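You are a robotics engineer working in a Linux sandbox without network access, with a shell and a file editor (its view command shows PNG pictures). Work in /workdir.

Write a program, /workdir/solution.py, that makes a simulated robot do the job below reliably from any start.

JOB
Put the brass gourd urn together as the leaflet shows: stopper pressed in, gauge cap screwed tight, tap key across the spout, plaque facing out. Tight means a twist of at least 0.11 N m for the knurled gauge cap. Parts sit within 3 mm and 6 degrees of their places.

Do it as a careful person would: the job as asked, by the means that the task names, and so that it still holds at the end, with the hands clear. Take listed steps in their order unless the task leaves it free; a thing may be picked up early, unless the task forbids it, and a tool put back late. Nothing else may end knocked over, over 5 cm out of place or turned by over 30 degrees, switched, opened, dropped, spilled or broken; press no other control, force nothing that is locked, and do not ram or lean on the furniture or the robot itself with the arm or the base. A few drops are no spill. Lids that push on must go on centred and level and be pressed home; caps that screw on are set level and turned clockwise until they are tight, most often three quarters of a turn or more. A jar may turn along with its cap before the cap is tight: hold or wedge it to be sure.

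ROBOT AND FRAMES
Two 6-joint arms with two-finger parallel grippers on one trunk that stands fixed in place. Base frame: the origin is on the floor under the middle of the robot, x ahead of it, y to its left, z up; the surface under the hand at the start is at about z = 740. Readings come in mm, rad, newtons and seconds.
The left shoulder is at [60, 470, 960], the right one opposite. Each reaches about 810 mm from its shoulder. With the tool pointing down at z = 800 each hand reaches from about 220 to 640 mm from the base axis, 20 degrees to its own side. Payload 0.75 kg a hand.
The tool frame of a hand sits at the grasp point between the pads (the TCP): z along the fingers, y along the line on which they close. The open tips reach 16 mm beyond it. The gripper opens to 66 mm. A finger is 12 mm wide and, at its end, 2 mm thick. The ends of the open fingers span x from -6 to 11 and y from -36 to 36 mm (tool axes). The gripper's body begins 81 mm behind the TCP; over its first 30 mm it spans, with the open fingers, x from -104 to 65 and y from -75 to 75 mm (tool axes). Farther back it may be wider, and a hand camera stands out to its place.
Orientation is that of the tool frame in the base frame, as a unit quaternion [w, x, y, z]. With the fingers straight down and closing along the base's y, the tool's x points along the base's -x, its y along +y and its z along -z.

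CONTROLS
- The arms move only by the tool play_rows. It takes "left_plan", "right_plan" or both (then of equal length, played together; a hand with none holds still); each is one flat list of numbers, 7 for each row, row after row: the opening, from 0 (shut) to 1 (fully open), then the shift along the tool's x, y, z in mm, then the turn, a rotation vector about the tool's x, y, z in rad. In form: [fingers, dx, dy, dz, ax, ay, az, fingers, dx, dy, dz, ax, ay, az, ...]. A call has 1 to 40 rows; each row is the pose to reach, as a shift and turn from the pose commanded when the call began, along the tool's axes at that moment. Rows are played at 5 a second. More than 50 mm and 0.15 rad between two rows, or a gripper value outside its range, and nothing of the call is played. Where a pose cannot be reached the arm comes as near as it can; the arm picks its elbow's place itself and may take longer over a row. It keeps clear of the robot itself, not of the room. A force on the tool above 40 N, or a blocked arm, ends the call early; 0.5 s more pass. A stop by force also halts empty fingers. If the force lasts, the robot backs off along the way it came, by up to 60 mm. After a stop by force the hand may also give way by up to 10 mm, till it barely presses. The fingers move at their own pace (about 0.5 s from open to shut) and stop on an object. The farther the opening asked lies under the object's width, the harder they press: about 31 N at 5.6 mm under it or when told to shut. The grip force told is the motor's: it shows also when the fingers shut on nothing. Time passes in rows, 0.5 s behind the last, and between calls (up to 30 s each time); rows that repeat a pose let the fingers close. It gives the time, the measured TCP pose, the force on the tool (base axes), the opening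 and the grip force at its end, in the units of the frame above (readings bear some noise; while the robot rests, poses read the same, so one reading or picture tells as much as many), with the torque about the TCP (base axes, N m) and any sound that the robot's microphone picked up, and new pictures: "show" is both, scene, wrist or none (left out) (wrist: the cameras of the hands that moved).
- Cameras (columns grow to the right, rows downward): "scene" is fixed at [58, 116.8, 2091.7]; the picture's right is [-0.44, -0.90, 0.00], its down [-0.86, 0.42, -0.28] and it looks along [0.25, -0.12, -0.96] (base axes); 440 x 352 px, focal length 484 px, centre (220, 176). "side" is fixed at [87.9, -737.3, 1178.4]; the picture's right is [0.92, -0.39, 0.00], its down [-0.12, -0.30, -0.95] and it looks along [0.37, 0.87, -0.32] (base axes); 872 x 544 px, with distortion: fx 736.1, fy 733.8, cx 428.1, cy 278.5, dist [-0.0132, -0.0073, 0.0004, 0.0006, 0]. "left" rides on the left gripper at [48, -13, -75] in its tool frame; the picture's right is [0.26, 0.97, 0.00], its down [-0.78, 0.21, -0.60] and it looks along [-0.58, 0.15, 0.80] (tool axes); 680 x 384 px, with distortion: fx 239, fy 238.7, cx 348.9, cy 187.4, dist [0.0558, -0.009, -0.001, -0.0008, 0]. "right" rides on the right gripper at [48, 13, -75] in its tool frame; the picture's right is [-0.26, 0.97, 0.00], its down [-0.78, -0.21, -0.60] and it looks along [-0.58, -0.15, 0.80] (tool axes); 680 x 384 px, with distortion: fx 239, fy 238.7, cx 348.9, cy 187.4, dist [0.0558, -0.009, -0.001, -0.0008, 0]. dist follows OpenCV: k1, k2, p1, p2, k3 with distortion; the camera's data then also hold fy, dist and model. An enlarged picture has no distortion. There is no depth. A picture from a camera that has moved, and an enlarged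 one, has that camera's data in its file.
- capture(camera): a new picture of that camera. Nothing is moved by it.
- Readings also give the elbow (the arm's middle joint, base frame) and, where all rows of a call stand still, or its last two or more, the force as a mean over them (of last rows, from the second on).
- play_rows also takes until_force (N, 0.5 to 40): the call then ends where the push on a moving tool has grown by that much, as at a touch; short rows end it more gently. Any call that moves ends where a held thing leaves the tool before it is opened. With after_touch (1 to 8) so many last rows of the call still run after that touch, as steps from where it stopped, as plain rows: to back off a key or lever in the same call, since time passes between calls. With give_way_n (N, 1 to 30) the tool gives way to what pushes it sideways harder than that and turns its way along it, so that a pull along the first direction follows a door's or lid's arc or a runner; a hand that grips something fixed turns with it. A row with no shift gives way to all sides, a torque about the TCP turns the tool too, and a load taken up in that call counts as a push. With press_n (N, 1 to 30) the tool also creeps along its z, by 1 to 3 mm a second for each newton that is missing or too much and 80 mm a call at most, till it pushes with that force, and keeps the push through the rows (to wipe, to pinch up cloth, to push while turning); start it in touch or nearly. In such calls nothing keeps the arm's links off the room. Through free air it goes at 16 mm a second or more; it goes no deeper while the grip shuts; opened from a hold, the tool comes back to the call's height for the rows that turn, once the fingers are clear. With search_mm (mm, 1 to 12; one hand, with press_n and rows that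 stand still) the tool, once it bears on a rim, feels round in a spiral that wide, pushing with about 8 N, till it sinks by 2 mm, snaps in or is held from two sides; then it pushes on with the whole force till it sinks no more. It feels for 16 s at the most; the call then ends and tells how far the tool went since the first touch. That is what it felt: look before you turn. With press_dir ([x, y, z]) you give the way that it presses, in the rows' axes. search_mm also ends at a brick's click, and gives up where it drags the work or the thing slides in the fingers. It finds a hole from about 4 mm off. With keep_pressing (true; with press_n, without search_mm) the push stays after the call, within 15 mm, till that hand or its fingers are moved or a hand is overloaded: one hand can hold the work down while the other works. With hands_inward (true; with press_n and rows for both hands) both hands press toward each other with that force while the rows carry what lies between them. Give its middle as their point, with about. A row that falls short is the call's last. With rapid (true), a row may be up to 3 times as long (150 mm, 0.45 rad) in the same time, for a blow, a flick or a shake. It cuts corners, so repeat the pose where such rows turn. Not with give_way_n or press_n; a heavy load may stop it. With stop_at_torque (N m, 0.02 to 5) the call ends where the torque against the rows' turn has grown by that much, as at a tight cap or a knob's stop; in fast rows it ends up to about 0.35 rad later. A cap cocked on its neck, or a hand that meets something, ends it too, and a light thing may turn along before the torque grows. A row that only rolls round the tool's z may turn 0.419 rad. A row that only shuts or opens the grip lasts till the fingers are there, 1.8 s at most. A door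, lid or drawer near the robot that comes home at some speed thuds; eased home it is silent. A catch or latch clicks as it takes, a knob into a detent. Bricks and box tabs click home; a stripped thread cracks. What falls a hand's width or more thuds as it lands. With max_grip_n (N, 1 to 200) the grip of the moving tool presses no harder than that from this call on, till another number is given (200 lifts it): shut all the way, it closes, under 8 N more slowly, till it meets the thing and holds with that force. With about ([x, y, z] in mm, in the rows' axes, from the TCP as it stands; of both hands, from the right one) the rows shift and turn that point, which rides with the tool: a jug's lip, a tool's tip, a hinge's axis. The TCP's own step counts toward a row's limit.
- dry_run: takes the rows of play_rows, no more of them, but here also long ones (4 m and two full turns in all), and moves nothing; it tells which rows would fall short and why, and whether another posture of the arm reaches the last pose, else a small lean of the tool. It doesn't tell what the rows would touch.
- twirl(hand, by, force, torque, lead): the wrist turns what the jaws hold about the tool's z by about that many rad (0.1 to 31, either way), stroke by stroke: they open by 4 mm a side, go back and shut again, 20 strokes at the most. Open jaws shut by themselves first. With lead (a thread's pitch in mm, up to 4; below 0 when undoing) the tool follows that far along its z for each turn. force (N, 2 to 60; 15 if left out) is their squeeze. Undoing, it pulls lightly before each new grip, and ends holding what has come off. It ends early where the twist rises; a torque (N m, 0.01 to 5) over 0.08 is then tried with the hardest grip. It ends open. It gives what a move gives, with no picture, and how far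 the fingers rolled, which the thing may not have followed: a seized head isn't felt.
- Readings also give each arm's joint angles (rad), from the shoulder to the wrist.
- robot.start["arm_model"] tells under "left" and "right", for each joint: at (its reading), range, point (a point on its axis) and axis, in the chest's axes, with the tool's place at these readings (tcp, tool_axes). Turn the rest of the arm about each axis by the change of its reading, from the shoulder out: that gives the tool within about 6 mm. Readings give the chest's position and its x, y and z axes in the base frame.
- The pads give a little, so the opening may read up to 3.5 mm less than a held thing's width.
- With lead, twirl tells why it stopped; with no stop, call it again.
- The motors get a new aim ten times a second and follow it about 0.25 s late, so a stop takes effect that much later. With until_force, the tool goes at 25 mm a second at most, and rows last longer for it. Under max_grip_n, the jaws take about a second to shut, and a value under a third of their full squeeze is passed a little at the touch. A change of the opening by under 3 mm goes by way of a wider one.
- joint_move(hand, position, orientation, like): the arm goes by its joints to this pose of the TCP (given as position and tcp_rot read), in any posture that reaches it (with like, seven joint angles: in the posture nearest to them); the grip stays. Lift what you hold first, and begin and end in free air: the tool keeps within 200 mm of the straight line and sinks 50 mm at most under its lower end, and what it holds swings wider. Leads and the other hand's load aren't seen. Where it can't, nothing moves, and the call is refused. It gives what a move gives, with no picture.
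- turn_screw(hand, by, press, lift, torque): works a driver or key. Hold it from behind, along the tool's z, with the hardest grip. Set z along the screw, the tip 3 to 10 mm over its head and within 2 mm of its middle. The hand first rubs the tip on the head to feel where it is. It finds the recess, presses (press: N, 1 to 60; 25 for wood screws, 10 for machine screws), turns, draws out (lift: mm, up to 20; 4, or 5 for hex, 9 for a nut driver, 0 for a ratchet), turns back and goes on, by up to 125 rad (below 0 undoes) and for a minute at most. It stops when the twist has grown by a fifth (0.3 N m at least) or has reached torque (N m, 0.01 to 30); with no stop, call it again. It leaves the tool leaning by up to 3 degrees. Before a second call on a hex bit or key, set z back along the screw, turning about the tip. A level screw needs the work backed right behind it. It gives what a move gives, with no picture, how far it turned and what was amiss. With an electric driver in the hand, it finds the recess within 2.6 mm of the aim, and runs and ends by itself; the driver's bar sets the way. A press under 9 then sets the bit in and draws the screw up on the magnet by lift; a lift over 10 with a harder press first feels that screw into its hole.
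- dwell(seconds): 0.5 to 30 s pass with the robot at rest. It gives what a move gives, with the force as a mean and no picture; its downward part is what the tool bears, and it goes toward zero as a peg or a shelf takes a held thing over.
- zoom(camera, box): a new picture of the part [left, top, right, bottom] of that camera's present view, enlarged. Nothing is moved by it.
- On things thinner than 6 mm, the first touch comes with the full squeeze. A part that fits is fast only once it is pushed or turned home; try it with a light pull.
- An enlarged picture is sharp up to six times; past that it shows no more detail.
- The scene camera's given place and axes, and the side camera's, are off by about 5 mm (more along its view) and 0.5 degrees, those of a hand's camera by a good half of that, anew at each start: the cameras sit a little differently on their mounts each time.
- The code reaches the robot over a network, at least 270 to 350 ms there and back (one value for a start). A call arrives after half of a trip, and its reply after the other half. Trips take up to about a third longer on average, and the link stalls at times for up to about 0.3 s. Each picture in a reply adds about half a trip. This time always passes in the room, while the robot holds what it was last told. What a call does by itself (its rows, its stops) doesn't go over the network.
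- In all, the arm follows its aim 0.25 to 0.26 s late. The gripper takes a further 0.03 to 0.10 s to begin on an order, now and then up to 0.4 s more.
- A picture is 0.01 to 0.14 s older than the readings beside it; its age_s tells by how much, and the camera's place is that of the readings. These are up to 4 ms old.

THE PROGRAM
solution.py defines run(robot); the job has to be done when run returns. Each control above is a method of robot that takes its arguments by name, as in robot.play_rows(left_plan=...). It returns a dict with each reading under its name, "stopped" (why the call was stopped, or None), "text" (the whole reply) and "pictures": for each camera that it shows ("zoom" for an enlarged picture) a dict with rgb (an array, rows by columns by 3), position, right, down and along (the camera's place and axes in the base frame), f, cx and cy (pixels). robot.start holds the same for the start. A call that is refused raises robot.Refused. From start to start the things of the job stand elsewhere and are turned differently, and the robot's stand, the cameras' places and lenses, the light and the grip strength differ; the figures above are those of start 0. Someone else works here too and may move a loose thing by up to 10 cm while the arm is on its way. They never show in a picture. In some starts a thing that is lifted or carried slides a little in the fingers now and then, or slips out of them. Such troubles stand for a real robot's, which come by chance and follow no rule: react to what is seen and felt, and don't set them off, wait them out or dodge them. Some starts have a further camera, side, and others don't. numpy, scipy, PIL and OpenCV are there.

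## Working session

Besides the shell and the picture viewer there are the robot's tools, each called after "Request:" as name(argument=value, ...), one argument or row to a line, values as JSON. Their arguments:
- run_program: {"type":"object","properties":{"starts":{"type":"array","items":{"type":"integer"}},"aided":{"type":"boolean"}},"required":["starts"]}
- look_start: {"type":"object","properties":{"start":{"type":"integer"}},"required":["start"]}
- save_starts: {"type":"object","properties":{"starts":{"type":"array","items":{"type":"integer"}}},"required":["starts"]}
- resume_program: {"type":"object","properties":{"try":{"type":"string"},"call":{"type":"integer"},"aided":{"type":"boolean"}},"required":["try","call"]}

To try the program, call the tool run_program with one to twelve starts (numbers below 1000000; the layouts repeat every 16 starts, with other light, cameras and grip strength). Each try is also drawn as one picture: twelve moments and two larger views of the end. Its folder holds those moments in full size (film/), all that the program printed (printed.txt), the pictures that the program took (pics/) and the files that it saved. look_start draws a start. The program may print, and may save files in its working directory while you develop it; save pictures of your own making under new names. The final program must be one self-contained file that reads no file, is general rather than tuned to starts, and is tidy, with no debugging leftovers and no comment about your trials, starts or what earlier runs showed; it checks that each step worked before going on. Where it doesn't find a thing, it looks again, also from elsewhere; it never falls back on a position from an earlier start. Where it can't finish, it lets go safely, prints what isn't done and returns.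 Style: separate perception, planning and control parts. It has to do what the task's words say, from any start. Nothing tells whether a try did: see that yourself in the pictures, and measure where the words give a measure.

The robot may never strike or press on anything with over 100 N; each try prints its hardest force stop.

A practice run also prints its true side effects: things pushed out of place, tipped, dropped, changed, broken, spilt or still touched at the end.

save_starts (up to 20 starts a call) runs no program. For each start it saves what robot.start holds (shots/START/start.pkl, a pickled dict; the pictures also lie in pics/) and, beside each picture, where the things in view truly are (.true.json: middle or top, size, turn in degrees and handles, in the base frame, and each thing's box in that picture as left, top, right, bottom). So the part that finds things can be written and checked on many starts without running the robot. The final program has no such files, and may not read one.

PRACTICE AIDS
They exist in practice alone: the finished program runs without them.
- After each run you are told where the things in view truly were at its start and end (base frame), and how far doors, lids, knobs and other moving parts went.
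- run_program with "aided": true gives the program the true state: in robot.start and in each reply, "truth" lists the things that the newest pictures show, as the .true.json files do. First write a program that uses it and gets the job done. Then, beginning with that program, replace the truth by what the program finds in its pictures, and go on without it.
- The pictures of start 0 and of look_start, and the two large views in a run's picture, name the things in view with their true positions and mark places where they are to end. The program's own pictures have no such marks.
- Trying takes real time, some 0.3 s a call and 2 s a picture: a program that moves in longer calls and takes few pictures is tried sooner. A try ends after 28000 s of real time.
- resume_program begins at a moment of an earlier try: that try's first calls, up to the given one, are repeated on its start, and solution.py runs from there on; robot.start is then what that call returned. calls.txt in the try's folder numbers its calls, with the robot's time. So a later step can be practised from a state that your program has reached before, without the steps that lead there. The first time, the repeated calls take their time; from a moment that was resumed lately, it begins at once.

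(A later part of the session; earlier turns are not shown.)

View /tmp/m.png

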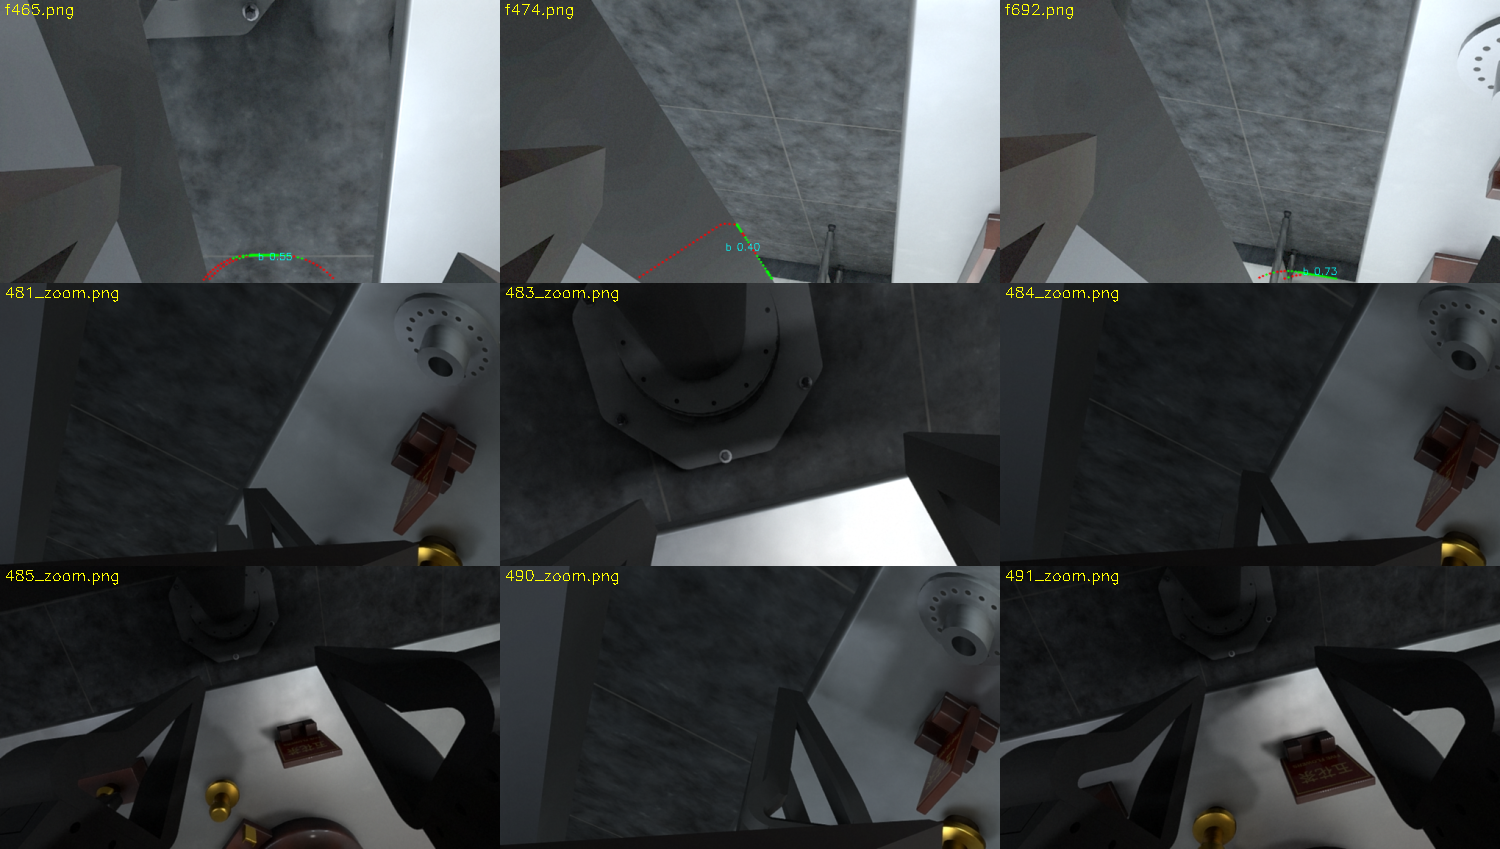

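```bash
cd /workdir; ls; wc -l src/*.py; md5sum solution.py; cat src/e_vision.py
```

```text
build.py
chk.py
dev
lg.sh
lo.sh
m.py
mont.py
pics
res.sh
runs
shots
show.py
solution.py
src
start0
sub.py
summ.py
   322 src/a_geometry.py
   206 src/b_models.py
    72 src/c_kinematics.py
   189 src/d_belief.py
   254 src/e_vision.py
   471 src/f_eyes.py
   482 src/g_planning.py
   211 src/h_control.py
   334 src/i_handling.py
   326 src/j_job.py
  2867 total
67daa7b1c0289fe0ab1742f915635330  solution.py
# ======================================================================
# Perception II: matching a shape's edges to a picture
# ======================================================================

BINS = 8
EDGE_ERROR, EDGE_RUN = 0.2, 20.0    # an edge may show this far off its model, alike over this length


def camera_pose(picture):
    u, _, vt = np.linalg.svd(np.column_stack([picture["right"], picture["down"], picture["along"]]))
    return pose(u @ vt, picture["position"])


def root(cov):
    values, vectors = np.linalg.eigh(cov)
    return vectors * np.sqrt(np.maximum(values, 0))


class View:
    """An undistorted picture, with the frame of the camera that took it."""

    def __init__(self, picture, camera):
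        self.camera, self.focal = camera, float(picture["f"])
        self.centre = np.array([picture["cx"], picture["cy"]]) - 0.5
        self.rgb = picture["rgb"]
        self.size = np.array(self.rgb.shape[1::-1])
        self.lab = cv2.GaussianBlur(cv2.cvtColor(self.rgb.astype(np.float32) / 255, cv2.COLOR_RGB2Lab), (0, 0), 0.8)
        self.maps, self.distant = {}, False

    def project(self, points):
        return points[..., :2] / np.maximum(points[..., 2:], 1) * self.focal + self.centre

    def inside(self, pixels, border=4):
        return np.all((pixels > border) & (pixels < self.size - 1 - border), -1)

    def sample(self, image, pixels):
        pixels = np.asarray(pixels, np.float32)
        return cv2.remap(image, pixels[..., 0], pixels[..., 1], cv2.INTER_LINEAR, borderMode=cv2.BORDER_REPLICATE)

    @cached_property
    def tints(self):
        """Masks of what has this or that kind of colour, judged against the table's grey."""
        rgb = cv2.GaussianBlur(self.rgb, (0, 0), 1.2).astype(np.float32) + 4
        few = rgb[::6, ::6].reshape(-1, 3)
        saturation = np.ptp(few, axis=1) / few.max(1)
        few = few[saturation <= max(0.25, np.percentile(saturation, 2))]
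        grey = np.median(few[few.sum(1) >= np.percentile(few.sum(1), 70)], 0)
        red, green, blue = cv2.split(rgb / grey.astype(np.float32))
        high, low = np.maximum(red, np.maximum(green, blue)), np.minimum(red, np.minimum(green, blue))
        colourful = (low < 0.62 * high) & (high > 0.3)
        brass = (blue < 0.62 * green) & (green > 0.6 * red) & (green < 1.05 * red)
        reddish = (red > 0.97 * high) & (green < 0.66 * np.maximum(red, 1)) & ~brass
        return {"brass": brass, "reddish": reddish, "dark": green < 0.6, "colourful": colourful, "plain": ~colourful}

    def share(self, tint, points):
        """How many of the points (camera's axes) show that tint, from 0 to 1."""
        pixels = self.project(points)
        pixels = pixels[self.inside(pixels)].astype(int)
        return self.tints[tint][pixels[:, 1], pixels[:, 0]].mean() if len(pixels) else 0.0

    @cached_property
    def gaps(self):
        """For each of some directions: how far each pixel lies from an edge that runs that way."""
        smooth = cv2.GaussianBlur(self.lab, (0, 0), 0.8)
        gx, gy = cv2.Sobel(smooth, -1, 1, 0, scale=1 / 8), cv2.Sobel(smooth, -1, 0, 1, scale=1 / 8)
        xx, xy, yy = (cv2.transform(a * b, np.ones((1, 3))) for a, b in ((gx, gx), (gx, gy), (gy, gy)))
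        angle, strength = 0.5 * np.arctan2(2 * xy, xx - yy), np.sqrt(xx + yy)
        floor = 100 * max(0.5, 2.5 * np.median(strength[::4, ::4]))
        edges = cv2.Canny(*((100 * strength * f(angle)).astype(np.int16) for f in (np.cos, np.sin)),
                          floor, 1.8 * floor, L2gradient=True) > 0
        gaps = []
        for k in range(BINS):
            others = np.ones(edges.shape, np.uint8)
            others[edges] = np.abs(wrap(angle[edges] - k * np.pi / BINS, np.pi)) > 21 * DEG
            gaps.append(np.minimum(4 * cv2.distanceTransform(others, cv2.DIST_L2, 3), 255).astype(np.uint8))
        return gaps

    def closeness(self, tolerance):
        """Per direction and pixel: how much nearer an edge is than is usual round there."""
        level = round(3 * np.log2(tolerance))
        if level not in self.maps:
            width = 2 ** (level / 3)
            table = np.round(127 * np.exp(-0.5 * (np.arange(256) / 4 / width) ** 2)).astype(np.uint8)
            near = [cv2.LUT(gap, table) for gap in self.gaps]
            usual = [cv2.blur(n, (int(10 * width) + 15,) * 2) for n in near]
            self.maps = {level: np.array([n.astype(np.int8) - (0.7 * u).astype(np.int8) for n, u in zip(near, usual)])}
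            self.maps[level][:, [0, -1]] = self.maps[level][:, :, [0, -1]] = 0
        return self.maps[level]

    def rate(self, columns, rows, normals, tolerance):
        """Rates placings of an outline: one line of columns and rows for each."""
        width, height = self.size
        bins = np.round(np.arctan2(normals[:, 1], normals[:, 0]) * BINS / np.pi).astype(np.int32) % BINS
        cell = np.clip(rows + 0.5, 0, height - 1).astype(np.int32) + bins * np.int32(height)
        cell = cell * np.int32(width) + np.clip(columns + 0.5, 0, width - 1).astype(np.int32)
        return self.closeness(tolerance).ravel()[cell].mean(1, dtype=np.float32) / 127

    def peaks(self, pixels, normals, lines, reach):
        """The strongest edges across each sample, or dark (1) or bright (-1) lines: their offsets
        and how much each is to be trusted."""
        steps = np.arange(-reach - 2, reach + 3.0)
        across = pixels[:, None] + steps[:, None] * normals[:, None]
        tangent = (normals @ [[0, 1], [-1, 0]])[:, None]
        profile = sum(self.sample(self.lab, across + k * tangent) for k in range(-2, 3)) / 5
        slope = np.linalg.norm(profile[:, 2:] - profile[:, :-2], axis=2) / 2
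        light = profile @ np.array([1, -1, 0], np.float32)
        dip = cv2.GaussianBlur(light, (13, 1), 3, borderType=cv2.BORDER_REPLICATE) - light
        slope = np.where(lines[:, None], lines[:, None] * dip[:, 1:-1], slope)
        before, here, after = slope[:, :-2], slope[:, 1:-1], slope[:, 2:]
        strength = np.where((here > before) & (here >= after), here, 0)
        offset = steps[2:-2] + 0.5 * (before - after) / np.minimum(before - 2 * here + after, -1e-6)
        best = np.argsort(-strength, 1)[:, :4]
        offset, strength = np.take_along_axis(offset, best, 1), np.take_along_axis(strength, best, 1)
        return offset, np.clip((strength - 0.4) / 1.6, 0, 1) ** 0.7 * (strength / (strength[:, :1] + 1e-6)) ** 0.3


def uncovered(points, covers):
    """Which points (camera's axes) are not behind one of the covers, given as (shape, pose)."""
    free, ways = np.ones(len(points), bool), unit(points)
    for shape, T in covers:
        centre = apply(T, shape.centre)
        near = np.flatnonzero(free & (centre @ centre - (ways @ centre) ** 2 < shape.radius ** 2))
        if len(near):
            back = inverse(T)
            free[near] = first_hits(shape.solids, back[:3, 3], apply(back, points[near]))[0] > 0.998
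    return free


class Outline:
    """The edges that a view should show of a shape at the pose T (camera's axes)."""

    def __init__(self, view, shape, T, covers=(), samples=400):
        eye = inverse(T)[:3, 3]
        scale = max(apply(T, shape.centre)[2], 50) / view.focal
        step = np.clip(15 * shape.radius / samples, 4 * scale, 12 * scale + 1500 / samples)
        found = []
        for solid in shape.solids:
            where, kinds = solid.pick(eye, step)
            found.append((solid.place(*where), *solid.directions(*where), kinds))
        points, tangents, outward, kinds = map(np.concatenate, zip(*found))
        seen, rim = apply(T, points), kinds == RIM
        keep = np.flatnonzero((seen[:, 2] > 25) & view.inside(view.project(seen)) & shape.shows(points, rim))
        keep = keep[first_hits(shape.solids, eye, points[keep] + 0.25 * outward[keep])[0] > 0.9995]
        keep = keep[uncovered(apply(T, points[keep] + 0.25 * outward[keep]), covers)]
        self.points, self.seen, self.count = points[keep], seen[keep], len(keep)
        self.pixels, self.lines = view.project(self.seen), 1 * (kinds[keep] == DARK_LINE) - (kinds[keep] == BRIGHT_LINE)
        self.length, self.extent = self.count * step, self.count * step / scale
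        self.worth = 1 / (1 + EDGE_RUN / step * (EDGE_ERROR / scale / 1.2) ** 2)
        slant = self.seen[:, :2, None] / self.seen[:, 2:, None]
        lens = np.concatenate([np.tile(np.eye(2), (self.count, 1, 1)), -slant], 2)
        lens = lens @ T[:3, :3] * (view.focal / self.seen[:, 2, None, None])
        self.normals = unit(np.einsum("nij,nj->ni", lens, tangents[keep])) @ [[0, -1], [1, 0]]
        self.motion = np.concatenate([lens, np.cross(self.points[:, None], lens)], 2)
        self.across = np.einsum("ni,nij->nj", self.normals, self.motion)
        self.swell = rim[keep] * np.sign(np.sum(self.across[:, :3] * outward[keep], 1)) * np.hypot(0.25, 0.1 / scale)

    def some(self, count):
        return np.linspace(0, self.count - 1, min(count, self.count)).astype(int)


def distinct_best(scores, places, apart, count):
    """The numbers of the best scores whose places lie apart."""
    scores, best = scores.copy(), []
    while len(best) < count and scores.max() > (0.6 * best[0][0] if best else 0):
        best.append((scores.max(), scores.argmax()))
        scores[np.linalg.norm(places - places[best[-1][1]], axis=1) < apart] = 0
    return [number for _, number in best]


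def likely_moves(view, outline, cov, budget=60000):
    """Tries a grid of moves within the covariance: the best few, and the grid's tolerance in pixels."""
    L, some = root(cov), outline.some(110)
    _, sizes, modes = np.linalg.svd(outline.across @ L / np.sqrt(outline.count), full_matrices=False)
    tolerance = 1.3
    while np.prod(2 * np.round(3 * sizes / tolerance) + 1) > budget:
        tolerance *= 1.15
    counts = np.round(3 * sizes / tolerance)
    grid = np.stack(np.meshgrid(*(np.arange(-n, n + 1) for n in counts)), -1).reshape(-1, 6) * tolerance
    unlikely = np.sum((grid / np.maximum(sizes, tolerance / 2)) ** 2, 1)
    grid, unlikely = grid[unlikely < 13], unlikely[unlikely < 13]
    moves = (grid / np.maximum(sizes, 1e-6) @ modes @ L.T).astype(np.float32)
    columns, rows = (moves @ outline.motion[some, k].T.astype(np.float32) + outline.pixels[some, k].astype(np.float32)
                     for k in (0, 1))
    scores = view.rate(columns, rows, outline.normals[some], tolerance) - 0.003 * unlikely
    return moves[distinct_best(scores, grid, 2.5 * tolerance, 3)].astype(float), tolerance


class Match:
    """Draws a shape from the pose `start` onto the picture's edges, held by the covariance about `expected`."""

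    def __init__(self, view, shape, start, expected, cov, covers, tolerance):
        self.pose, self.support, self.mishap = start, 0.0, 0 * cov
        prior = np.eye(7)
        prior[:6, :6] = np.linalg.inv(cov + np.diag(sigmas(0.02, 0.02, 0.02, 0.02) ** 2))
        for reach, fine in ((int(2.5 * tolerance) + 3, 1.5), (4, 0.9)):
            self.outline = outline = Outline(view, shape, self.pose, covers)
            if outline.count < 15:
                return
            offsets, trust = view.peaks(outline.pixels, outline.normals, outline.lines, reach)
            J, move = np.column_stack([outline.across, outline.swell]), np.zeros(7)
            drawn = prior @ np.append(to_six(inverse(self.pose) @ expected), 0)
            for width in np.geomspace(max(reach / 2.5, fine), fine, 6):
                weights = trust * np.exp(-0.5 * ((offsets - (J @ move)[:, None]) / width) ** 2)
                best = np.arange(outline.count), weights.argmax(1)
                weighted = J.T * weights[best] / max(width, 1.2) ** 2
                info, pull = weighted @ J, weighted @ offsets[best]
                move = np.linalg.solve(info + prior, pull + drawn)
            self.anchor, self.pose = self.pose, self.pose @ from_six(move[:6])
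        self.weights = weights[best]
        self.support = float(self.weights.mean())
        share = info[:6, 6] / (info[6, 6] + 1)
        info, pull = info[:6, :6] - np.outer(share, info[6, :6]), pull[:6] - share * pull[6]
        damping = np.linalg.inv(np.eye(6) / outline.worth + info @ self.model_error(outline.points.mean(0)))
        self.info, self.pull = damping @ info, damping @ pull

    def model_error(self, middle):
        """Covariance of the model's own faults; from afar, they mislead most about the distance."""
        A = adjoint(shift(*middle))
        cov = A @ np.diag(sigmas(0.1, 0.1, 0.15, 0.15) ** 2) @ A.T
        sight = middle - inverse(self.pose)[:3, 3]
        sight *= 0.002 * max(np.linalg.norm(sight) / 200, 1) ** 2
        cov[:3, :3] += np.outer(sight, sight)
        return cov

    def plausibility(self, expected, cov):
        """Log likelihood of such a match, if the thing lay within the covariance about `expected`."""
        before, found = (to_six(inverse(self.anchor) @ T) for T in (expected, self.pose))
        gain = (found - before) @ (self.pull - self.info @ (found + before) / 2)
        slope, widened = self.pull - self.info @ before, np.eye(6) + self.info @ cov
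        return 0.5 * (slope @ cov @ np.linalg.solve(widened, slope) - np.linalg.slogdet(widened)[1]) - gain


def best_match(view, shape, expected, cov, covers, mishaps=()):
    """The most credible match: within the covariance, or widened by one of the mishaps, each given
    as a covariance and its log odds. None if the view shows too little of the shape."""
    outline = Outline(view, shape, expected, covers)
    if outline.count < 15 or outline.extent < 90:
        return None
    cases, matches = [(0 * cov, 0.0), *mishaps], []
    for mishap, _ in cases:
        if all(match.support < 0.85 for match in matches):
            moves, tolerance = likely_moves(view, outline, cov + mishap)
            for rank, move in enumerate(moves if len(moves) else np.zeros((1, 6))):
                apart = [outline.across @ (move - to_six(inverse(expected) @ match.pose)) for match in matches]
                if rank == 0 or all(np.sqrt(np.mean(gap ** 2)) > tolerance for gap in apart):
                    start = expected @ from_six(move)
                    matches.append(Match(view, shape, start, expected, cov + mishap, covers, tolerance))
    weight = min(outline.length / 5, 120)
    rated = [(weight * match.support + match.plausibility(expected, cov + mishap) + odds, match, mishap)
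             for match in matches if match.support > 0 for mishap, odds in cases]
    if not rated:
        return matches[0]
    _, best, best.mishap = max(rated, key=lambda entry: entry[0])
    return best
```

```bash
cd /workdir; cat src/f_eyes.py
```

```text
# ======================================================================
# Perception III: taking pictures, finding things and keeping track of them
# ======================================================================

TABLE_AREA = (215, 720, -420, 480)
ABSENT_SUPPORT, SEEN_SUPPORT, FOUND_SUPPORT, SURE_SUPPORT = 0.33, 0.42, 0.52, 0.65
HOLDERS = {"rack": {"key": shift(0, 0, 4), "tube": shift(100, 0, 4)}, "stand": {"plaque": shift(0, 0, 4)}}
LOOKS = {       # in the order of the search: a point of each thing, and the tint that shows how far round it
    "leaflet": ((0, 0, 0), None, 0), "urn": ((0, 0, 80), "brass", 55), "dome": ((0, 0, 45), "brass", 38),
    "rack": ((50, 0, 21), "dark", 12), "stand": ((0, 0, 14), "dark", 12), "basket": ((0, 0, 30), "plain", 22),
    "disc": ((0, 0, 3), "plain", 22), "stem": ((0, 0, 10), "plain", 21), "stopper": ((0, 0, 15), "brass", 11),
    "cap": ((0, 0, 20), "brass", 10), "key": ((0, 0, 39), "dark", 3), "tube": ((0, 0, 45), None, 0),
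    "plaque": ((0, 0, 22), "reddish", 2)}


def read_joints(reply, name, kinematics):
    mirror = -1 if name == "left" else 1
    q = np.delete(reply[name + "_joint angles"], 2) * (mirror, 1, 1, mirror, 1, mirror)
    return kinematics.refine(q, pose(kinematics.tool(q)[:3, :3], reply[name + "_position"]), sigmas(0.15, 0.15, 9, 9))


def levelled(T, height=TABLE_Z):
    return pose(rot_z(heading(T)), (T[0, 3], T[1, 3], height))


def table_grid(step, area=TABLE_AREA):
    x, y = np.meshgrid(np.arange(area[0], area[1], step), np.arange(area[2], area[3], step))
    return np.column_stack([x.ravel(), y.ravel(), np.full(x.size, TABLE_Z)])


def around(point, reach):
    return point[0] - reach, point[0] + reach, point[1] - reach, point[1] + reach


def ball(middle, radius):
    return middle + np.multiply(radius, np.vstack([np.eye(3), -np.eye(3)]))


def sweep(view, shape, rest, places, turns, covers):
    """Tries the shape, resting as in `rest`, at all places and turns: the best few base-frame poses."""
    to_camera, rated = inverse(view.camera.pose), []
    distance = np.linalg.norm(apply(to_camera, places), axis=1).mean()
    tolerance = max(2.0 * view.focal / distance, 1.5)
    cells = np.unique((places - places.min(0)) // (0.13 * distance), axis=0, return_inverse=True)[1].ravel()
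    for cell in range(cells.max() + 1):
        near = places[cells == cell]
        middle = near.mean(0)
        shifts = ((near - middle) @ to_camera[:3, :3].T).astype(np.float32)
        for turn in turns:
            outline = Outline(view, shape, to_camera @ pose(rot_z(turn), middle) @ rest, covers, samples=100)
            if outline.count >= 15:
                some = outline.some(70)
                x, y, z = (shifts[:, k, None] + outline.seen[some, k].astype(np.float32) for k in range(3))
                z = view.focal / z
                scores = view.rate(x * z + float(view.centre[0]), y * z + float(view.centre[1]),
                                   outline.normals[some], tolerance)
                rated += [(scores[k], *near[k], turn) for k in np.argsort(-scores)[:12]]
    if not rated:
        return []
    rated = np.array(rated)
    apart = np.column_stack([rated[:, 1:3], 25 * np.cos(rated[:, 4]), 25 * np.sin(rated[:, 4])])
    return [pose(rot_z(rated[k, 4]), rated[k, 1:4]) @ rest for k in distinct_best(rated[:, 0], apart, 14, 5)]


@dataclass
class Guess:
    pose: np.ndarray
    rating: float = 0.0
    match: Match = None

    def differs(self, other, shape):
        """Whether the shape would fill other space in the two poses."""
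        return shape.distance(apply(inverse(self.pose) @ other.pose, shape.cloud), 6).max() > 5 or \
            self.pose[:3, 2] @ other.pose[:3, 2] < 0


class Eyes:
    """Keeps the belief about hands and things up to date from pictures."""

    def __init__(self, robot):
        self.robot, self.belief, start = robot, Belief(), robot.start
        self.table = Frame(self.belief, None, np.eye(4), np.zeros(6))
        self.things = {name: Thing(self.belief, name) for name in SHAPES}
        self.overhead = Frame(self.belief, None, camera_pose(start["pictures"]["scene"]), sigmas(5, 10, 0.5, 0.5))
        self.hands, self.mounts, self.clutter = {}, {}, np.zeros((0, 3))
        self.ground = np.zeros((0, 2))      # places that are known to be on the table
        for name, side in (("left", 1), ("right", -1)):
            kinematics = Kinematics(np.add(start["chest position"], (60, 470 * side, 0)))
            hand = self.hands[name] = Hand(self.belief, name, kinematics, read_joints(start, name, kinematics))
            self.mounts[name] = inverse(hand.pose) @ camera_pose(start["pictures"][name])
            hand.camera = Frame(self.belief, hand, self.mounts[name], sigmas(2.6, 5, 0.3, 0.3))
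        for holder, stowed in HOLDERS.items():
            for name, T in stowed.items():
                self.stow(self.things[name], self.things[holder], T)
        self.lettering = np.array([0.0, 3.0])   # evidence that the plaque's front, and its top, are rightly told

    def known(self):
        return [thing for thing in self.things.values()
                if thing.known and (not isinstance(thing.parent, Thing) or thing.parent.known)]

    def is_loose(self, thing):
        """Whether the thing is neither in the urn nor in a hand."""
        parent = thing.parent
        if isinstance(parent, Thing):
            return parent.name != "urn" and self.is_loose(parent)
        return not isinstance(parent, Hand)

    def laden(self, thing):
        """The thing's shape together with all that is in or on it."""
        riders = [other for other in self.things.values() if other is not thing and other.known and other.on(thing)]
        solids = [solid.moved(inverse(thing.pose) @ rider.pose) for rider in riders for solid in rider.shape.solids]
        return Shape(thing.shape.solids + solids, thing.shape.round, step=8) if riders else self.drawing(thing)

    def drawing(self, thing):
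        """The shape by which the thing is measured."""
        return LETTERED_PLAQUE if thing.name == "plaque" and self.lettering[0] > 0.5 else thing.shape

    def covers(self, camera, without=()):
        """All that may hide something from the camera, in its axes."""
        found = [(thing.shape, thing.pose) for thing in self.known() if thing not in without] + [(PLATFORM, np.eye(4))]
        for hand in self.hands.values():
            if hand.camera is camera:
                found += [(shape, hand.pose @ T) for shape, T in hand.pieces()[:2] if hand not in without]
            else:
                found += [(shape, hand.pose @ T) for shape, T in hand.pieces()] + [(hand.limbs(), np.eye(4))]
        back = inverse(camera.pose)
        return [(shape, back @ T) for shape, T in found]

    # ---------------------------------------------------------------- pictures

    def from_above(self, area=TABLE_AREA):
        """The scene camera's picture, four times enlarged where it shows the area."""
        whole = self.robot.capture(camera="scene")["pictures"]["scene"]
        view, (height, width) = View(whole, self.overhead), whole["rgb"].shape[:2]
        places = table_grid(20, (area[0] + 25, area[1] + 40, area[2] + 40, area[3] - 40))
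        pixels = view.project(apply(inverse(self.overhead.pose), np.vstack([places, places + 150 * UP])))
        big = cv2.resize(whole["rgb"], None, fx=4, fy=4, interpolation=cv2.INTER_CUBIC).astype(np.float32)
        gains = [1.0]
        for column, row in np.unique(pixels[view.inside(pixels)] // (width / 4, height / 4), axis=0):
            box_ = [int(v) for v in np.array([column, row, column + 1, row + 1]) * (width, height, width, height) / 4]
            tile = self.robot.zoom(camera="scene", box=box_)["pictures"]["zoom"]
            scale = 4 * whole["f"] / tile["f"]
            offset = 4 * np.array([whole["cx"], whole["cy"]]) - 0.5 - scale * (np.array([tile["cx"], tile["cy"]]) - 0.5)
            placed = cv2.warpAffine(tile["rgb"], np.column_stack([scale * np.eye(2), offset]), big.shape[1::-1],
                                    borderMode=cv2.BORDER_REPLICATE)
            part = slice(4 * box_[1], 4 * box_[3]), slice(4 * box_[0], 4 * box_[2])
            unclipped = np.maximum(big[part], placed[part]).max(2) < 250
            gains.append(big[part][unclipped].mean() / placed[part][unclipped].mean())
            big[part] = placed[part] * gains[-1]
        rgb = np.clip(big / max(gains) + 0.5, 0, 255).astype(np.uint8)
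        return View({"rgb": rgb, **{key: 4 * whole[key] for key in ("f", "cx", "cy")}}, self.overhead)

    def from_hand(self, hand, points=None, margin=12):
        """A picture of the hand's camera, enlarged on the base-frame points."""
        lens = self.robot.start["pictures"][hand.name]
        size = np.array(lens["rgb"].shape[1::-1], float)
        low, high = np.zeros(2), size
        if points is not None:
            seen = apply(inverse(hand.camera.pose), points)
            depth = np.maximum(seen[:, 2:], 40)
            pixels = np.clip(seen[:, :2] / depth * lens["f"] + (lens["cx"], lens["cy"]), 0, size)
            half = size * np.clip(((np.ptp(pixels, axis=0) / 2 + margin * lens["f"] / depth.mean()) / size).max(),
                                  max(0.11 * lens["f"] / depth.mean(), 0.1), 0.5)
            middle = np.clip((pixels.min(0) + pixels.max(0)) / 2, half, size - half)
            low, high = middle - half, middle + half
        picture = self.robot.zoom(camera=hand.name, box=[round(v) for v in (*low, *high)])["pictures"]["zoom"]
        read = camera_pose(picture) @ inverse(self.mounts[hand.name])
        hand.read(hand.kinematics.refine(hand.q, read, sigmas(0.1, 0.1, 0.05, 0.05)))
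        hand.age()
        return View(picture, hand.camera)

    # ---------------------------------------------------------------- tracking

    def check(self, view, thing, needed=SEEN_SUPPORT, denied=SEEN_SUPPORT):
        """Measures the thing in the view. True: seen; False: not where it should be; None: hidden or unclear.
        A distant view shows too little of the urn's fittings to turn it, and has to be sure to overrule a denial."""
        expected, J = self.belief.relation(view.camera, thing)
        mishaps = [] if view.distant and thing.name == "urn" else thing.mishaps
        match = best_match(view, self.drawing(thing), expected, J @ self.belief.cov @ J.T,
                           self.covers(view.camera, [thing]), mishaps)
        if match is None or match.support < (SURE_SUPPORT if view.distant and thing.denials else needed):
            in_sight = match is not None and match.outline.length > 2.5 * thing.shape.radius
            return False if in_sight and match.support < denied else None
        thing.loosen(match.mishap)
        self.belief.observe(view.camera, thing, match.anchor, match.info, match.pull)
        if thing.name == "plaque":
            self.read_plaque(view, thing, match.pose)
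        return True

    def read_plaque(self, view, plaque, T):
        """Tells the plaque's lettered face (its -y) from its plain back, and the heavy upper line of its text
        from the light lower one. Turns its frame round, or over, if need be."""
        middle = plaque.shape.centre
        eye = inverse(T)[:3, 3] - middle
        side, facing = np.sign(eye[1]), abs(unit(eye)[1])
        if view.focal * facing / np.linalg.norm(eye) < 0.8 or facing < 0.3:
            return
        x, z = np.meshgrid(np.arange(-18, 18.1, 0.5), np.arange(-16, 16.1, 0.5))
        seen = apply(T, middle + np.stack([x, np.full(x.shape, 3.5 * side), z], -1))
        pixels, covers = view.project(seen), self.covers(view.camera, [plaque])
        shown = view.inside(pixels) & uncovered(seen.reshape(-1, 3), covers).reshape(x.shape)
        shown = cv2.erode(shown.astype(np.uint8), np.ones((7, 7), np.uint8)) > 0
        if shown.mean() < 0.35:
            return
        yellow = view.sample(view.lab, pixels) @ np.array([1, -0.5, 1], np.float32)
        strokes = cv2.morphologyEx(yellow, cv2.MORPH_TOPHAT, np.ones((9, 9), np.uint8)) + 0.01
        lettered, both = np.clip(np.log(strokes[shown].mean() / 2.0), -1, 1), shown & shown[::-1] & (z > 0)
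        self.lettering[0] -= side * lettered
        if lettered > 0.3 and both.mean() > 0.25:
            self.lettering[1] += np.clip(2 * np.log(strokes[both].mean() / strokes[both[::-1]].mean()), -1, 1)
        for evidence, R in zip(self.lettering, (rot_z(np.pi), rot_y(np.pi))):
            if evidence < 0:
                plaque.reframe(pose(R, middle) @ shift(*-middle))
        self.lettering = np.abs(self.lettering)

    def look(self, hand, wanted=(), points=None, distant=False):
        """Takes a picture with the hand and measures all that shows in it; tells how the wanted things fared."""
        view = self.from_hand(hand, points)
        view.distant = distant
        if points is None and hand.held is None:
            self.check_fingers(view, hand)
        return self.measure(view, wanted)

    def measure(self, view, wanted=(), without=None):
        """Measures thing after thing, the largest first. The first also tells where the camera is; if most others
        are then not found, it may have been moved itself, and another order is tried."""
        things = [thing for thing in sorted(self.known(), key=lambda thing: -thing.shape.radius) if thing in wanted
                  or thing.name != "leaflet" and thing is not without and self.shows_well(view, thing)]
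        state = [self, self.belief, *self.belief.frames]
        undo, outcome = remember(state), self.measure_each(view, things, wanted)
        later = [thing for thing in things[1:] if not thing.on(things[0])]
        votes = [outcome[thing] for thing in later]
        if votes.count(False) > votes.count(True) and outcome[things[0]]:
            redo = remember(state)
            undo()
            second = self.measure_each(view, later + [thing for thing in things if thing not in later], wanted)
            if [second[thing] for thing in later].count(True) > votes.count(True) + (second[things[0]] is not True):
                outcome = second
            else:
                redo()
        for thing, shows in outcome.items():
            thing.denials = 0 if shows else thing.denials + (shows is False)
        return [outcome.get(thing) for thing in wanted]

    def measure_each(self, view, things, wanted):
        return {thing: self.check(view, thing) if thing in wanted else self.check(view, thing, 0.55, ABSENT_SUPPORT)
                for thing in things}

    def astray(self):
        """The things on the table that seem to have left their places."""
        return [thing for thing in self.known() if thing.denials > 1 and self.is_loose(thing)]

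    def shows_well(self, view, thing):
        T = self.belief.relation(view.camera, thing)[0]
        return Outline(view, thing.shape, T, self.covers(view.camera, [thing]), samples=100).extent > 250

    def check_fingers(self, view, hand):
        """Measures where the hand's camera sits, by the fingers in its picture."""
        expected, J = self.belief.relation(view.camera, hand)
        match = best_match(view, Jaws(hand.opening), expected, J @ self.belief.cov @ J.T, [])
        if match is None or match.support < 0.6:
            return False
        damping = np.linalg.inv(np.eye(6) + match.info @ np.diag(sigmas(0.4, 0.4, 0.4, 0.4) ** 2))
        self.belief.observe(view.camera, hand, match.anchor, damping @ match.info, damping @ match.pull)
        return True

    # ---------------------------------------------------------------- handling

    def gripped(self, thing, hand, grip):
        """Notes that the fingers have centred the thing between them and that it now rides with the hand."""
        thing.hand_to(hand)
        thing.local[1, 3] -= apply(thing.local, (0, 0, grip.height))[1]
        thing.loosen(thing.doubt(np.array([0.8, 0.5, 0.8, 1.2 * DEG, 2 * DEG, 1.2 * DEG]), hand.pose @ shift(*PAD)))
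        hand.held, hand.grip, hand.load = thing, grip, PARTS[thing.name].mass
        hand.read(hand.q)
        hand.strain(1.0)
        self.dangling(hand)

    @staticmethod
    def dangling(hand):
        """Notes that the held thing may slide down or swivel between the pads."""
        thing, pads = hand.held, hand.pose @ shift(*PAD)
        slide = thing.doubt(sigmas(0.2, 4, 0.2, 0), shift(*pads[:3, 3]))
        swivel = thing.doubt(np.array([1.5, 0.7, 1.5, 2.5 * DEG, 8 * DEG, 2.5 * DEG]), pads)
        thing.doubts, thing.mishaps = 0, [(slide, -1.0), (2.5 * slide + swivel, -2.5)]

    def released(self, hand, in_urn):
        """Notes that the held thing now rests in its seat or on the table. All but the plaque may roll if laid down."""
        thing = hand.held
        if in_urn:
            self.seat(thing, thing.pose)
        elif upright(thing.pose):
            self.stand(thing, levelled(thing.pose), 2, 0 if thing.shape.round else 4)
        elif thing.name == "plaque":
            self.stand(thing, raised(thing.pose, TABLE_Z + 3 - thing.middle()[2]), 2, 4, fallen=True)
        else:
            self.mislaid(thing)
        self.emptied(hand)

    def lost(self, hand):
        """Notes that the held thing has left the hand: for its seat or its holder if it was over it,
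        else for the table."""
        thing = hand.held
        below = [(parent, T) for parent, T in self.homes(thing) if np.linalg.norm((T - thing.pose)[:2, 3]) < 15]
        if below:
            self.housed(thing, *below[0])
        else:
            self.mislaid(thing)
        self.emptied(hand)

    def homes(self, thing):
        """The places off the table where the thing may stand, each with what it belongs to."""
        places = [("urn", PARTS[thing.name].seat)] if thing.name in PARTS else []
        places += [(holder, stowed[thing.name]) for holder, stowed in HOLDERS.items() if thing.name in stowed]
        return [(self.things[name], self.things[name].pose @ T) for name, T in places]

    def housed(self, thing, parent, T):
        """Supposes that the thing has dropped into one of its homes."""
        if parent is self.things["urn"]:
            self.seat(thing, T, sure=False)
        else:
            self.stow(thing, parent, T)
        thing.known, thing.doubts, thing.denials = True, 1, 0
        if thing.name == "plaque":
            self.lettering[0] = 0

    def mislaid(self, thing):
        thing.put(self.table, thing.pose, sigmas(10, 10, 10, 10))
        thing.known = False
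        if thing.name == "plaque":
            self.lettering[:] = 0

    def seat(self, thing, T, sure=True):
        """Notes that the part has come from the pose T to rest in its seat, or about there."""
        urn, part, turn = self.things["urn"], PARTS[thing.name], 0 if thing.shape.round else 2
        seat = (urn.pose @ part.seat)[:3, 3]
        T = levelled(T, seat[2] + np.clip(T[2, 3] - seat[2], 0, part.proud))
        T[:2, 3] = seat[:2] + np.clip((T[:2, 3] - seat[:2]) / 2, -1, 1)
        thing.put(urn, T, sigmas(0.8, 0.8 + part.proud / 3, 1, turn))
        amiss = sigmas(2.5, 4, 4, 4 * turn) if sure else sigmas(3, part.mouths[-1].height / 2, 5, 8 * turn)
        thing.mishaps = [(thing.doubt(amiss), -4.0)]

    @staticmethod
    def emptied(hand):
        hand.held, hand.load = None, 0.0
        hand.read(hand.q)
        hand.strain()

    def stand(self, thing, T, place, turn, fallen=False):
        """Notes that the thing rests on the table at T, good to so many mm and degrees.
        One that has fallen there may be propped up, and may roll."""
        level = shift(*apply(T, thing.shape.centre) if fallen else T[:3, 3])
        thing.put(self.table, T, sigmas(place, 0.3 + 1.2 * fallen, 0.1 + 3 * fallen, turn), about=level)
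        thing.known, thing.doubts, thing.denials = True, 0, 0
        thing.mishaps = [(thing.doubt(sigmas(4, 2 * fallen, 6 * fallen, 3 * (turn > 0)), about=level),
                          -7.0 if thing.name == "urn" else -4.0)]

    def wrung(self, hand, turn):
        """Allows for a stroke that has lowered the cap and dragged the urn by about so many degrees."""
        urn, cap = self.things["urn"], self.things["cap"]
        urn.loosen(urn.doubt(sigmas(0.5 * turn, 0, 0, turn)))
        cap.loosen(cap.doubt(sigmas(0.1, 0.3, 0.2, 0)))
        hand.strain(0.7)

    # ---------------------------------------------------------------- searching

    def covers_of(self, view, thing):
        """All that may hide the thing, wherever it is with what it carries."""
        return self.covers(view.camera, [other for other in self.known() if other.on(thing)])

    def free_places(self, view, name, area, height):
        """Places in view that are not taken and show the thing's tint at that height."""
        _, tint, radius = LOOKS[name]
        places = table_grid(3.0, area)
        seen = apply(inverse(view.camera.pose), places + height * UP)
        pixels = view.project(seen)
        keep = view.inside(pixels) & (seen[:, 2] > 60)
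        if tint and keep.any():
            width = int(1.6 * radius * view.focal / np.median(seen[keep, 2])) + 1
            share = cv2.blur(view.tints[tint].astype(np.float32), (width, width))
            share = cv2.dilate(share, np.ones((int(12 * view.focal / np.median(seen[keep, 2])) + 1,) * 2))
            keep[keep] = share[tuple(pixels[keep].astype(int).T[::-1])] > (0.75 if radius > 20 else 0.4)
        keep[keep] = uncovered(seen[keep], self.covers_of(view, self.things[name]))
        for thing in (thing for thing in self.known() if not thing.on(self.things[name])):
            local = apply(inverse(thing.pose), places[keep] + 10 * UP)
            behind = (local[:, 0] > 0) & (np.abs(local[:, 1]) < 210) & (thing.name == "leaflet")
            keep[keep] = (thing.shape.distance(local, 7) > 4) & ~behind
        return places[keep]

    def match_at(self, view, shape, tint, frame, T, sigma, covers):
        """Matches the shape as if it were at T in the base frame, good to `sigma` and fixed to `frame`.
        Edges round the wrong colour do not count."""
        expected, about = inverse(view.camera.pose) @ T, adjoint(inverse(T) @ shift(*apply(T, shape.centre)))
        J = adjoint(inverse(T)) @ (frame.jacobian() - view.camera.jacobian())
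        cov = J @ self.belief.cov @ J.T + about @ np.diag(sigma ** 2) @ about.T
        match = best_match(view, shape, expected, cov, covers)
        if match and tint:
            seen = apply(match.pose, shape.cloud)
            match.support *= min(view.share(tint, seen[uncovered(seen, covers)]) / 0.3, 1)
        return match

    def guesses(self, view, name, area, tilts=(0,)):
        """Where on the table the view may show the thing, resting at one of the tilts; the likeliest first."""
        thing, found = self.things[name], []
        shape, covers = self.laden(thing), self.covers_of(view, thing)
        for tilt in tilts:
            rest = shape.resting(tilt) if tilt else np.eye(4)
            point, endless = apply(rest, LOOKS[name][0]), shape.round and tilt % 180 == 0
            turns = [0.0] if endless else np.arange(0, 2 * np.pi, min(5 / shape.radius, 0.15))
            if name == "leaflet":
                area, turns = (560, 820, -200, 300), np.arange(-25, 26, 1.5) * DEG
            places = self.free_places(view, name, area, point[2])
            sigma = sigmas(3, *(1.5, 4) if tilt else (0.3, 0.1), 0 if endless else 3)
            for T in sweep(view, shape, shift(*-point[:2], 0) @ rest, places, turns, covers) if len(places) else ():
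                match = self.match_at(view, shape, LOOKS[name][1], self.table, T, sigma, covers)
                if match:
                    shown = match.outline.count / Outline(view, shape, match.pose).count
                    found.append(Guess(T, match.support * min(shown + 0.2, 1), match))
        return sorted(found, key=lambda guess: -guess.rating)

    def find(self, view, name, area=TABLE_AREA):
        """Searches the table for the upright thing, and takes it into the belief if it shows."""
        thing = self.things[name]
        for guess in self.guesses(view, name, area)[:1]:
            if guess.rating > FOUND_SUPPORT:
                self.stand(thing, guess.pose, 40, 0 if thing.shape.round else 20)
                self.belief.observe(view.camera, thing, guess.match.anchor, guess.match.info, guess.match.pull)
        return thing.known

    def weigh(self, view, thing, guesses):
        """Lets the view bear on rival guesses at the thing's pose, and sorts them. Tells whether it shows the best."""
        held, covers = thing.parent is not self.table, self.covers_of(view, thing)
        shape, tint = self.laden(thing), LOOKS[thing.name][1]
        for guess in guesses:
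            sigma = sigmas(3, 3, 5, 3) if held else sigmas(3, 1.5, 2.5 if upright(guess.pose) else 5, 4)
            match = guess.match = self.match_at(view, shape, tint, thing.parent, guess.pose, sigma, covers)
            guess.rating += (match.support - 0.45) * min(match.outline.length / 5, 60) if match else 0
            if match and match.support > SEEN_SUPPORT:
                T = view.camera.pose @ match.pose
                sunk = TABLE_Z - apply(T, thing.shape.cloud)[:, 2].min()
                guess.pose = T if held else raised(T, sunk)
        guesses.sort(key=lambda guess: -guess.rating)
        return guesses[0].match is not None

    def find_again(self, view, name):
        """Searches first round the place where the thing was last seen, then all over."""
        last = self.things[name].pose[:3, 3]
        return bool(last.any()) and self.find(view, name, around(last, 135)) or self.find(view, name)

    @staticmethod
    def stow(thing, holder, T):
        """Notes that the thing stands loosely in a holder."""
        turn = {"key": 4, "plaque": 2}.get(thing.name, 0)
        thing.put(holder, T, sigmas(0.8, 0.4, 1.2, turn))
        thing.known, thing.mishaps = True, [(thing.doubt(sigmas(1.5, 2, 2, 2 * turn)), -4.0)]
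        if thing.name == "plaque":      # its slot is open at the ends
            thing.mishaps.append((thing.doubt(np.array([12, 0.3, 1, 0.5 * DEG, 3 * DEG, DEG])), -6.0))

    def note_clutter(self, view):
        """Takes colourful patches that belong to nothing known for low obstacles."""
        mask, back = view.tints["colourful"].astype(np.uint8), inverse(view.camera.pose)
        for thing in self.known():
            hull = cv2.convexHull(view.project(apply(back, thing.cloud())).astype(np.int32))
            cv2.polylines(cv2.fillConvexPoly(mask, hull, 0), [hull], True, 0, 15)
        mask = cv2.morphologyEx(mask, cv2.MORPH_OPEN, np.ones((5, 5), np.uint8))
        places = table_grid(5.0) + 12 * UP
        pixels = view.project(apply(back, places))
        keep = view.inside(pixels)
        self.clutter = places[keep][mask[tuple(pixels[keep].astype(int).T[::-1])] > 0]
        points = np.vstack([thing.cloud() for thing in self.known()])
        self.ground = np.vstack([self.ground, points[points[:, 2] < TABLE_Z + 8, :2][::5]])
```

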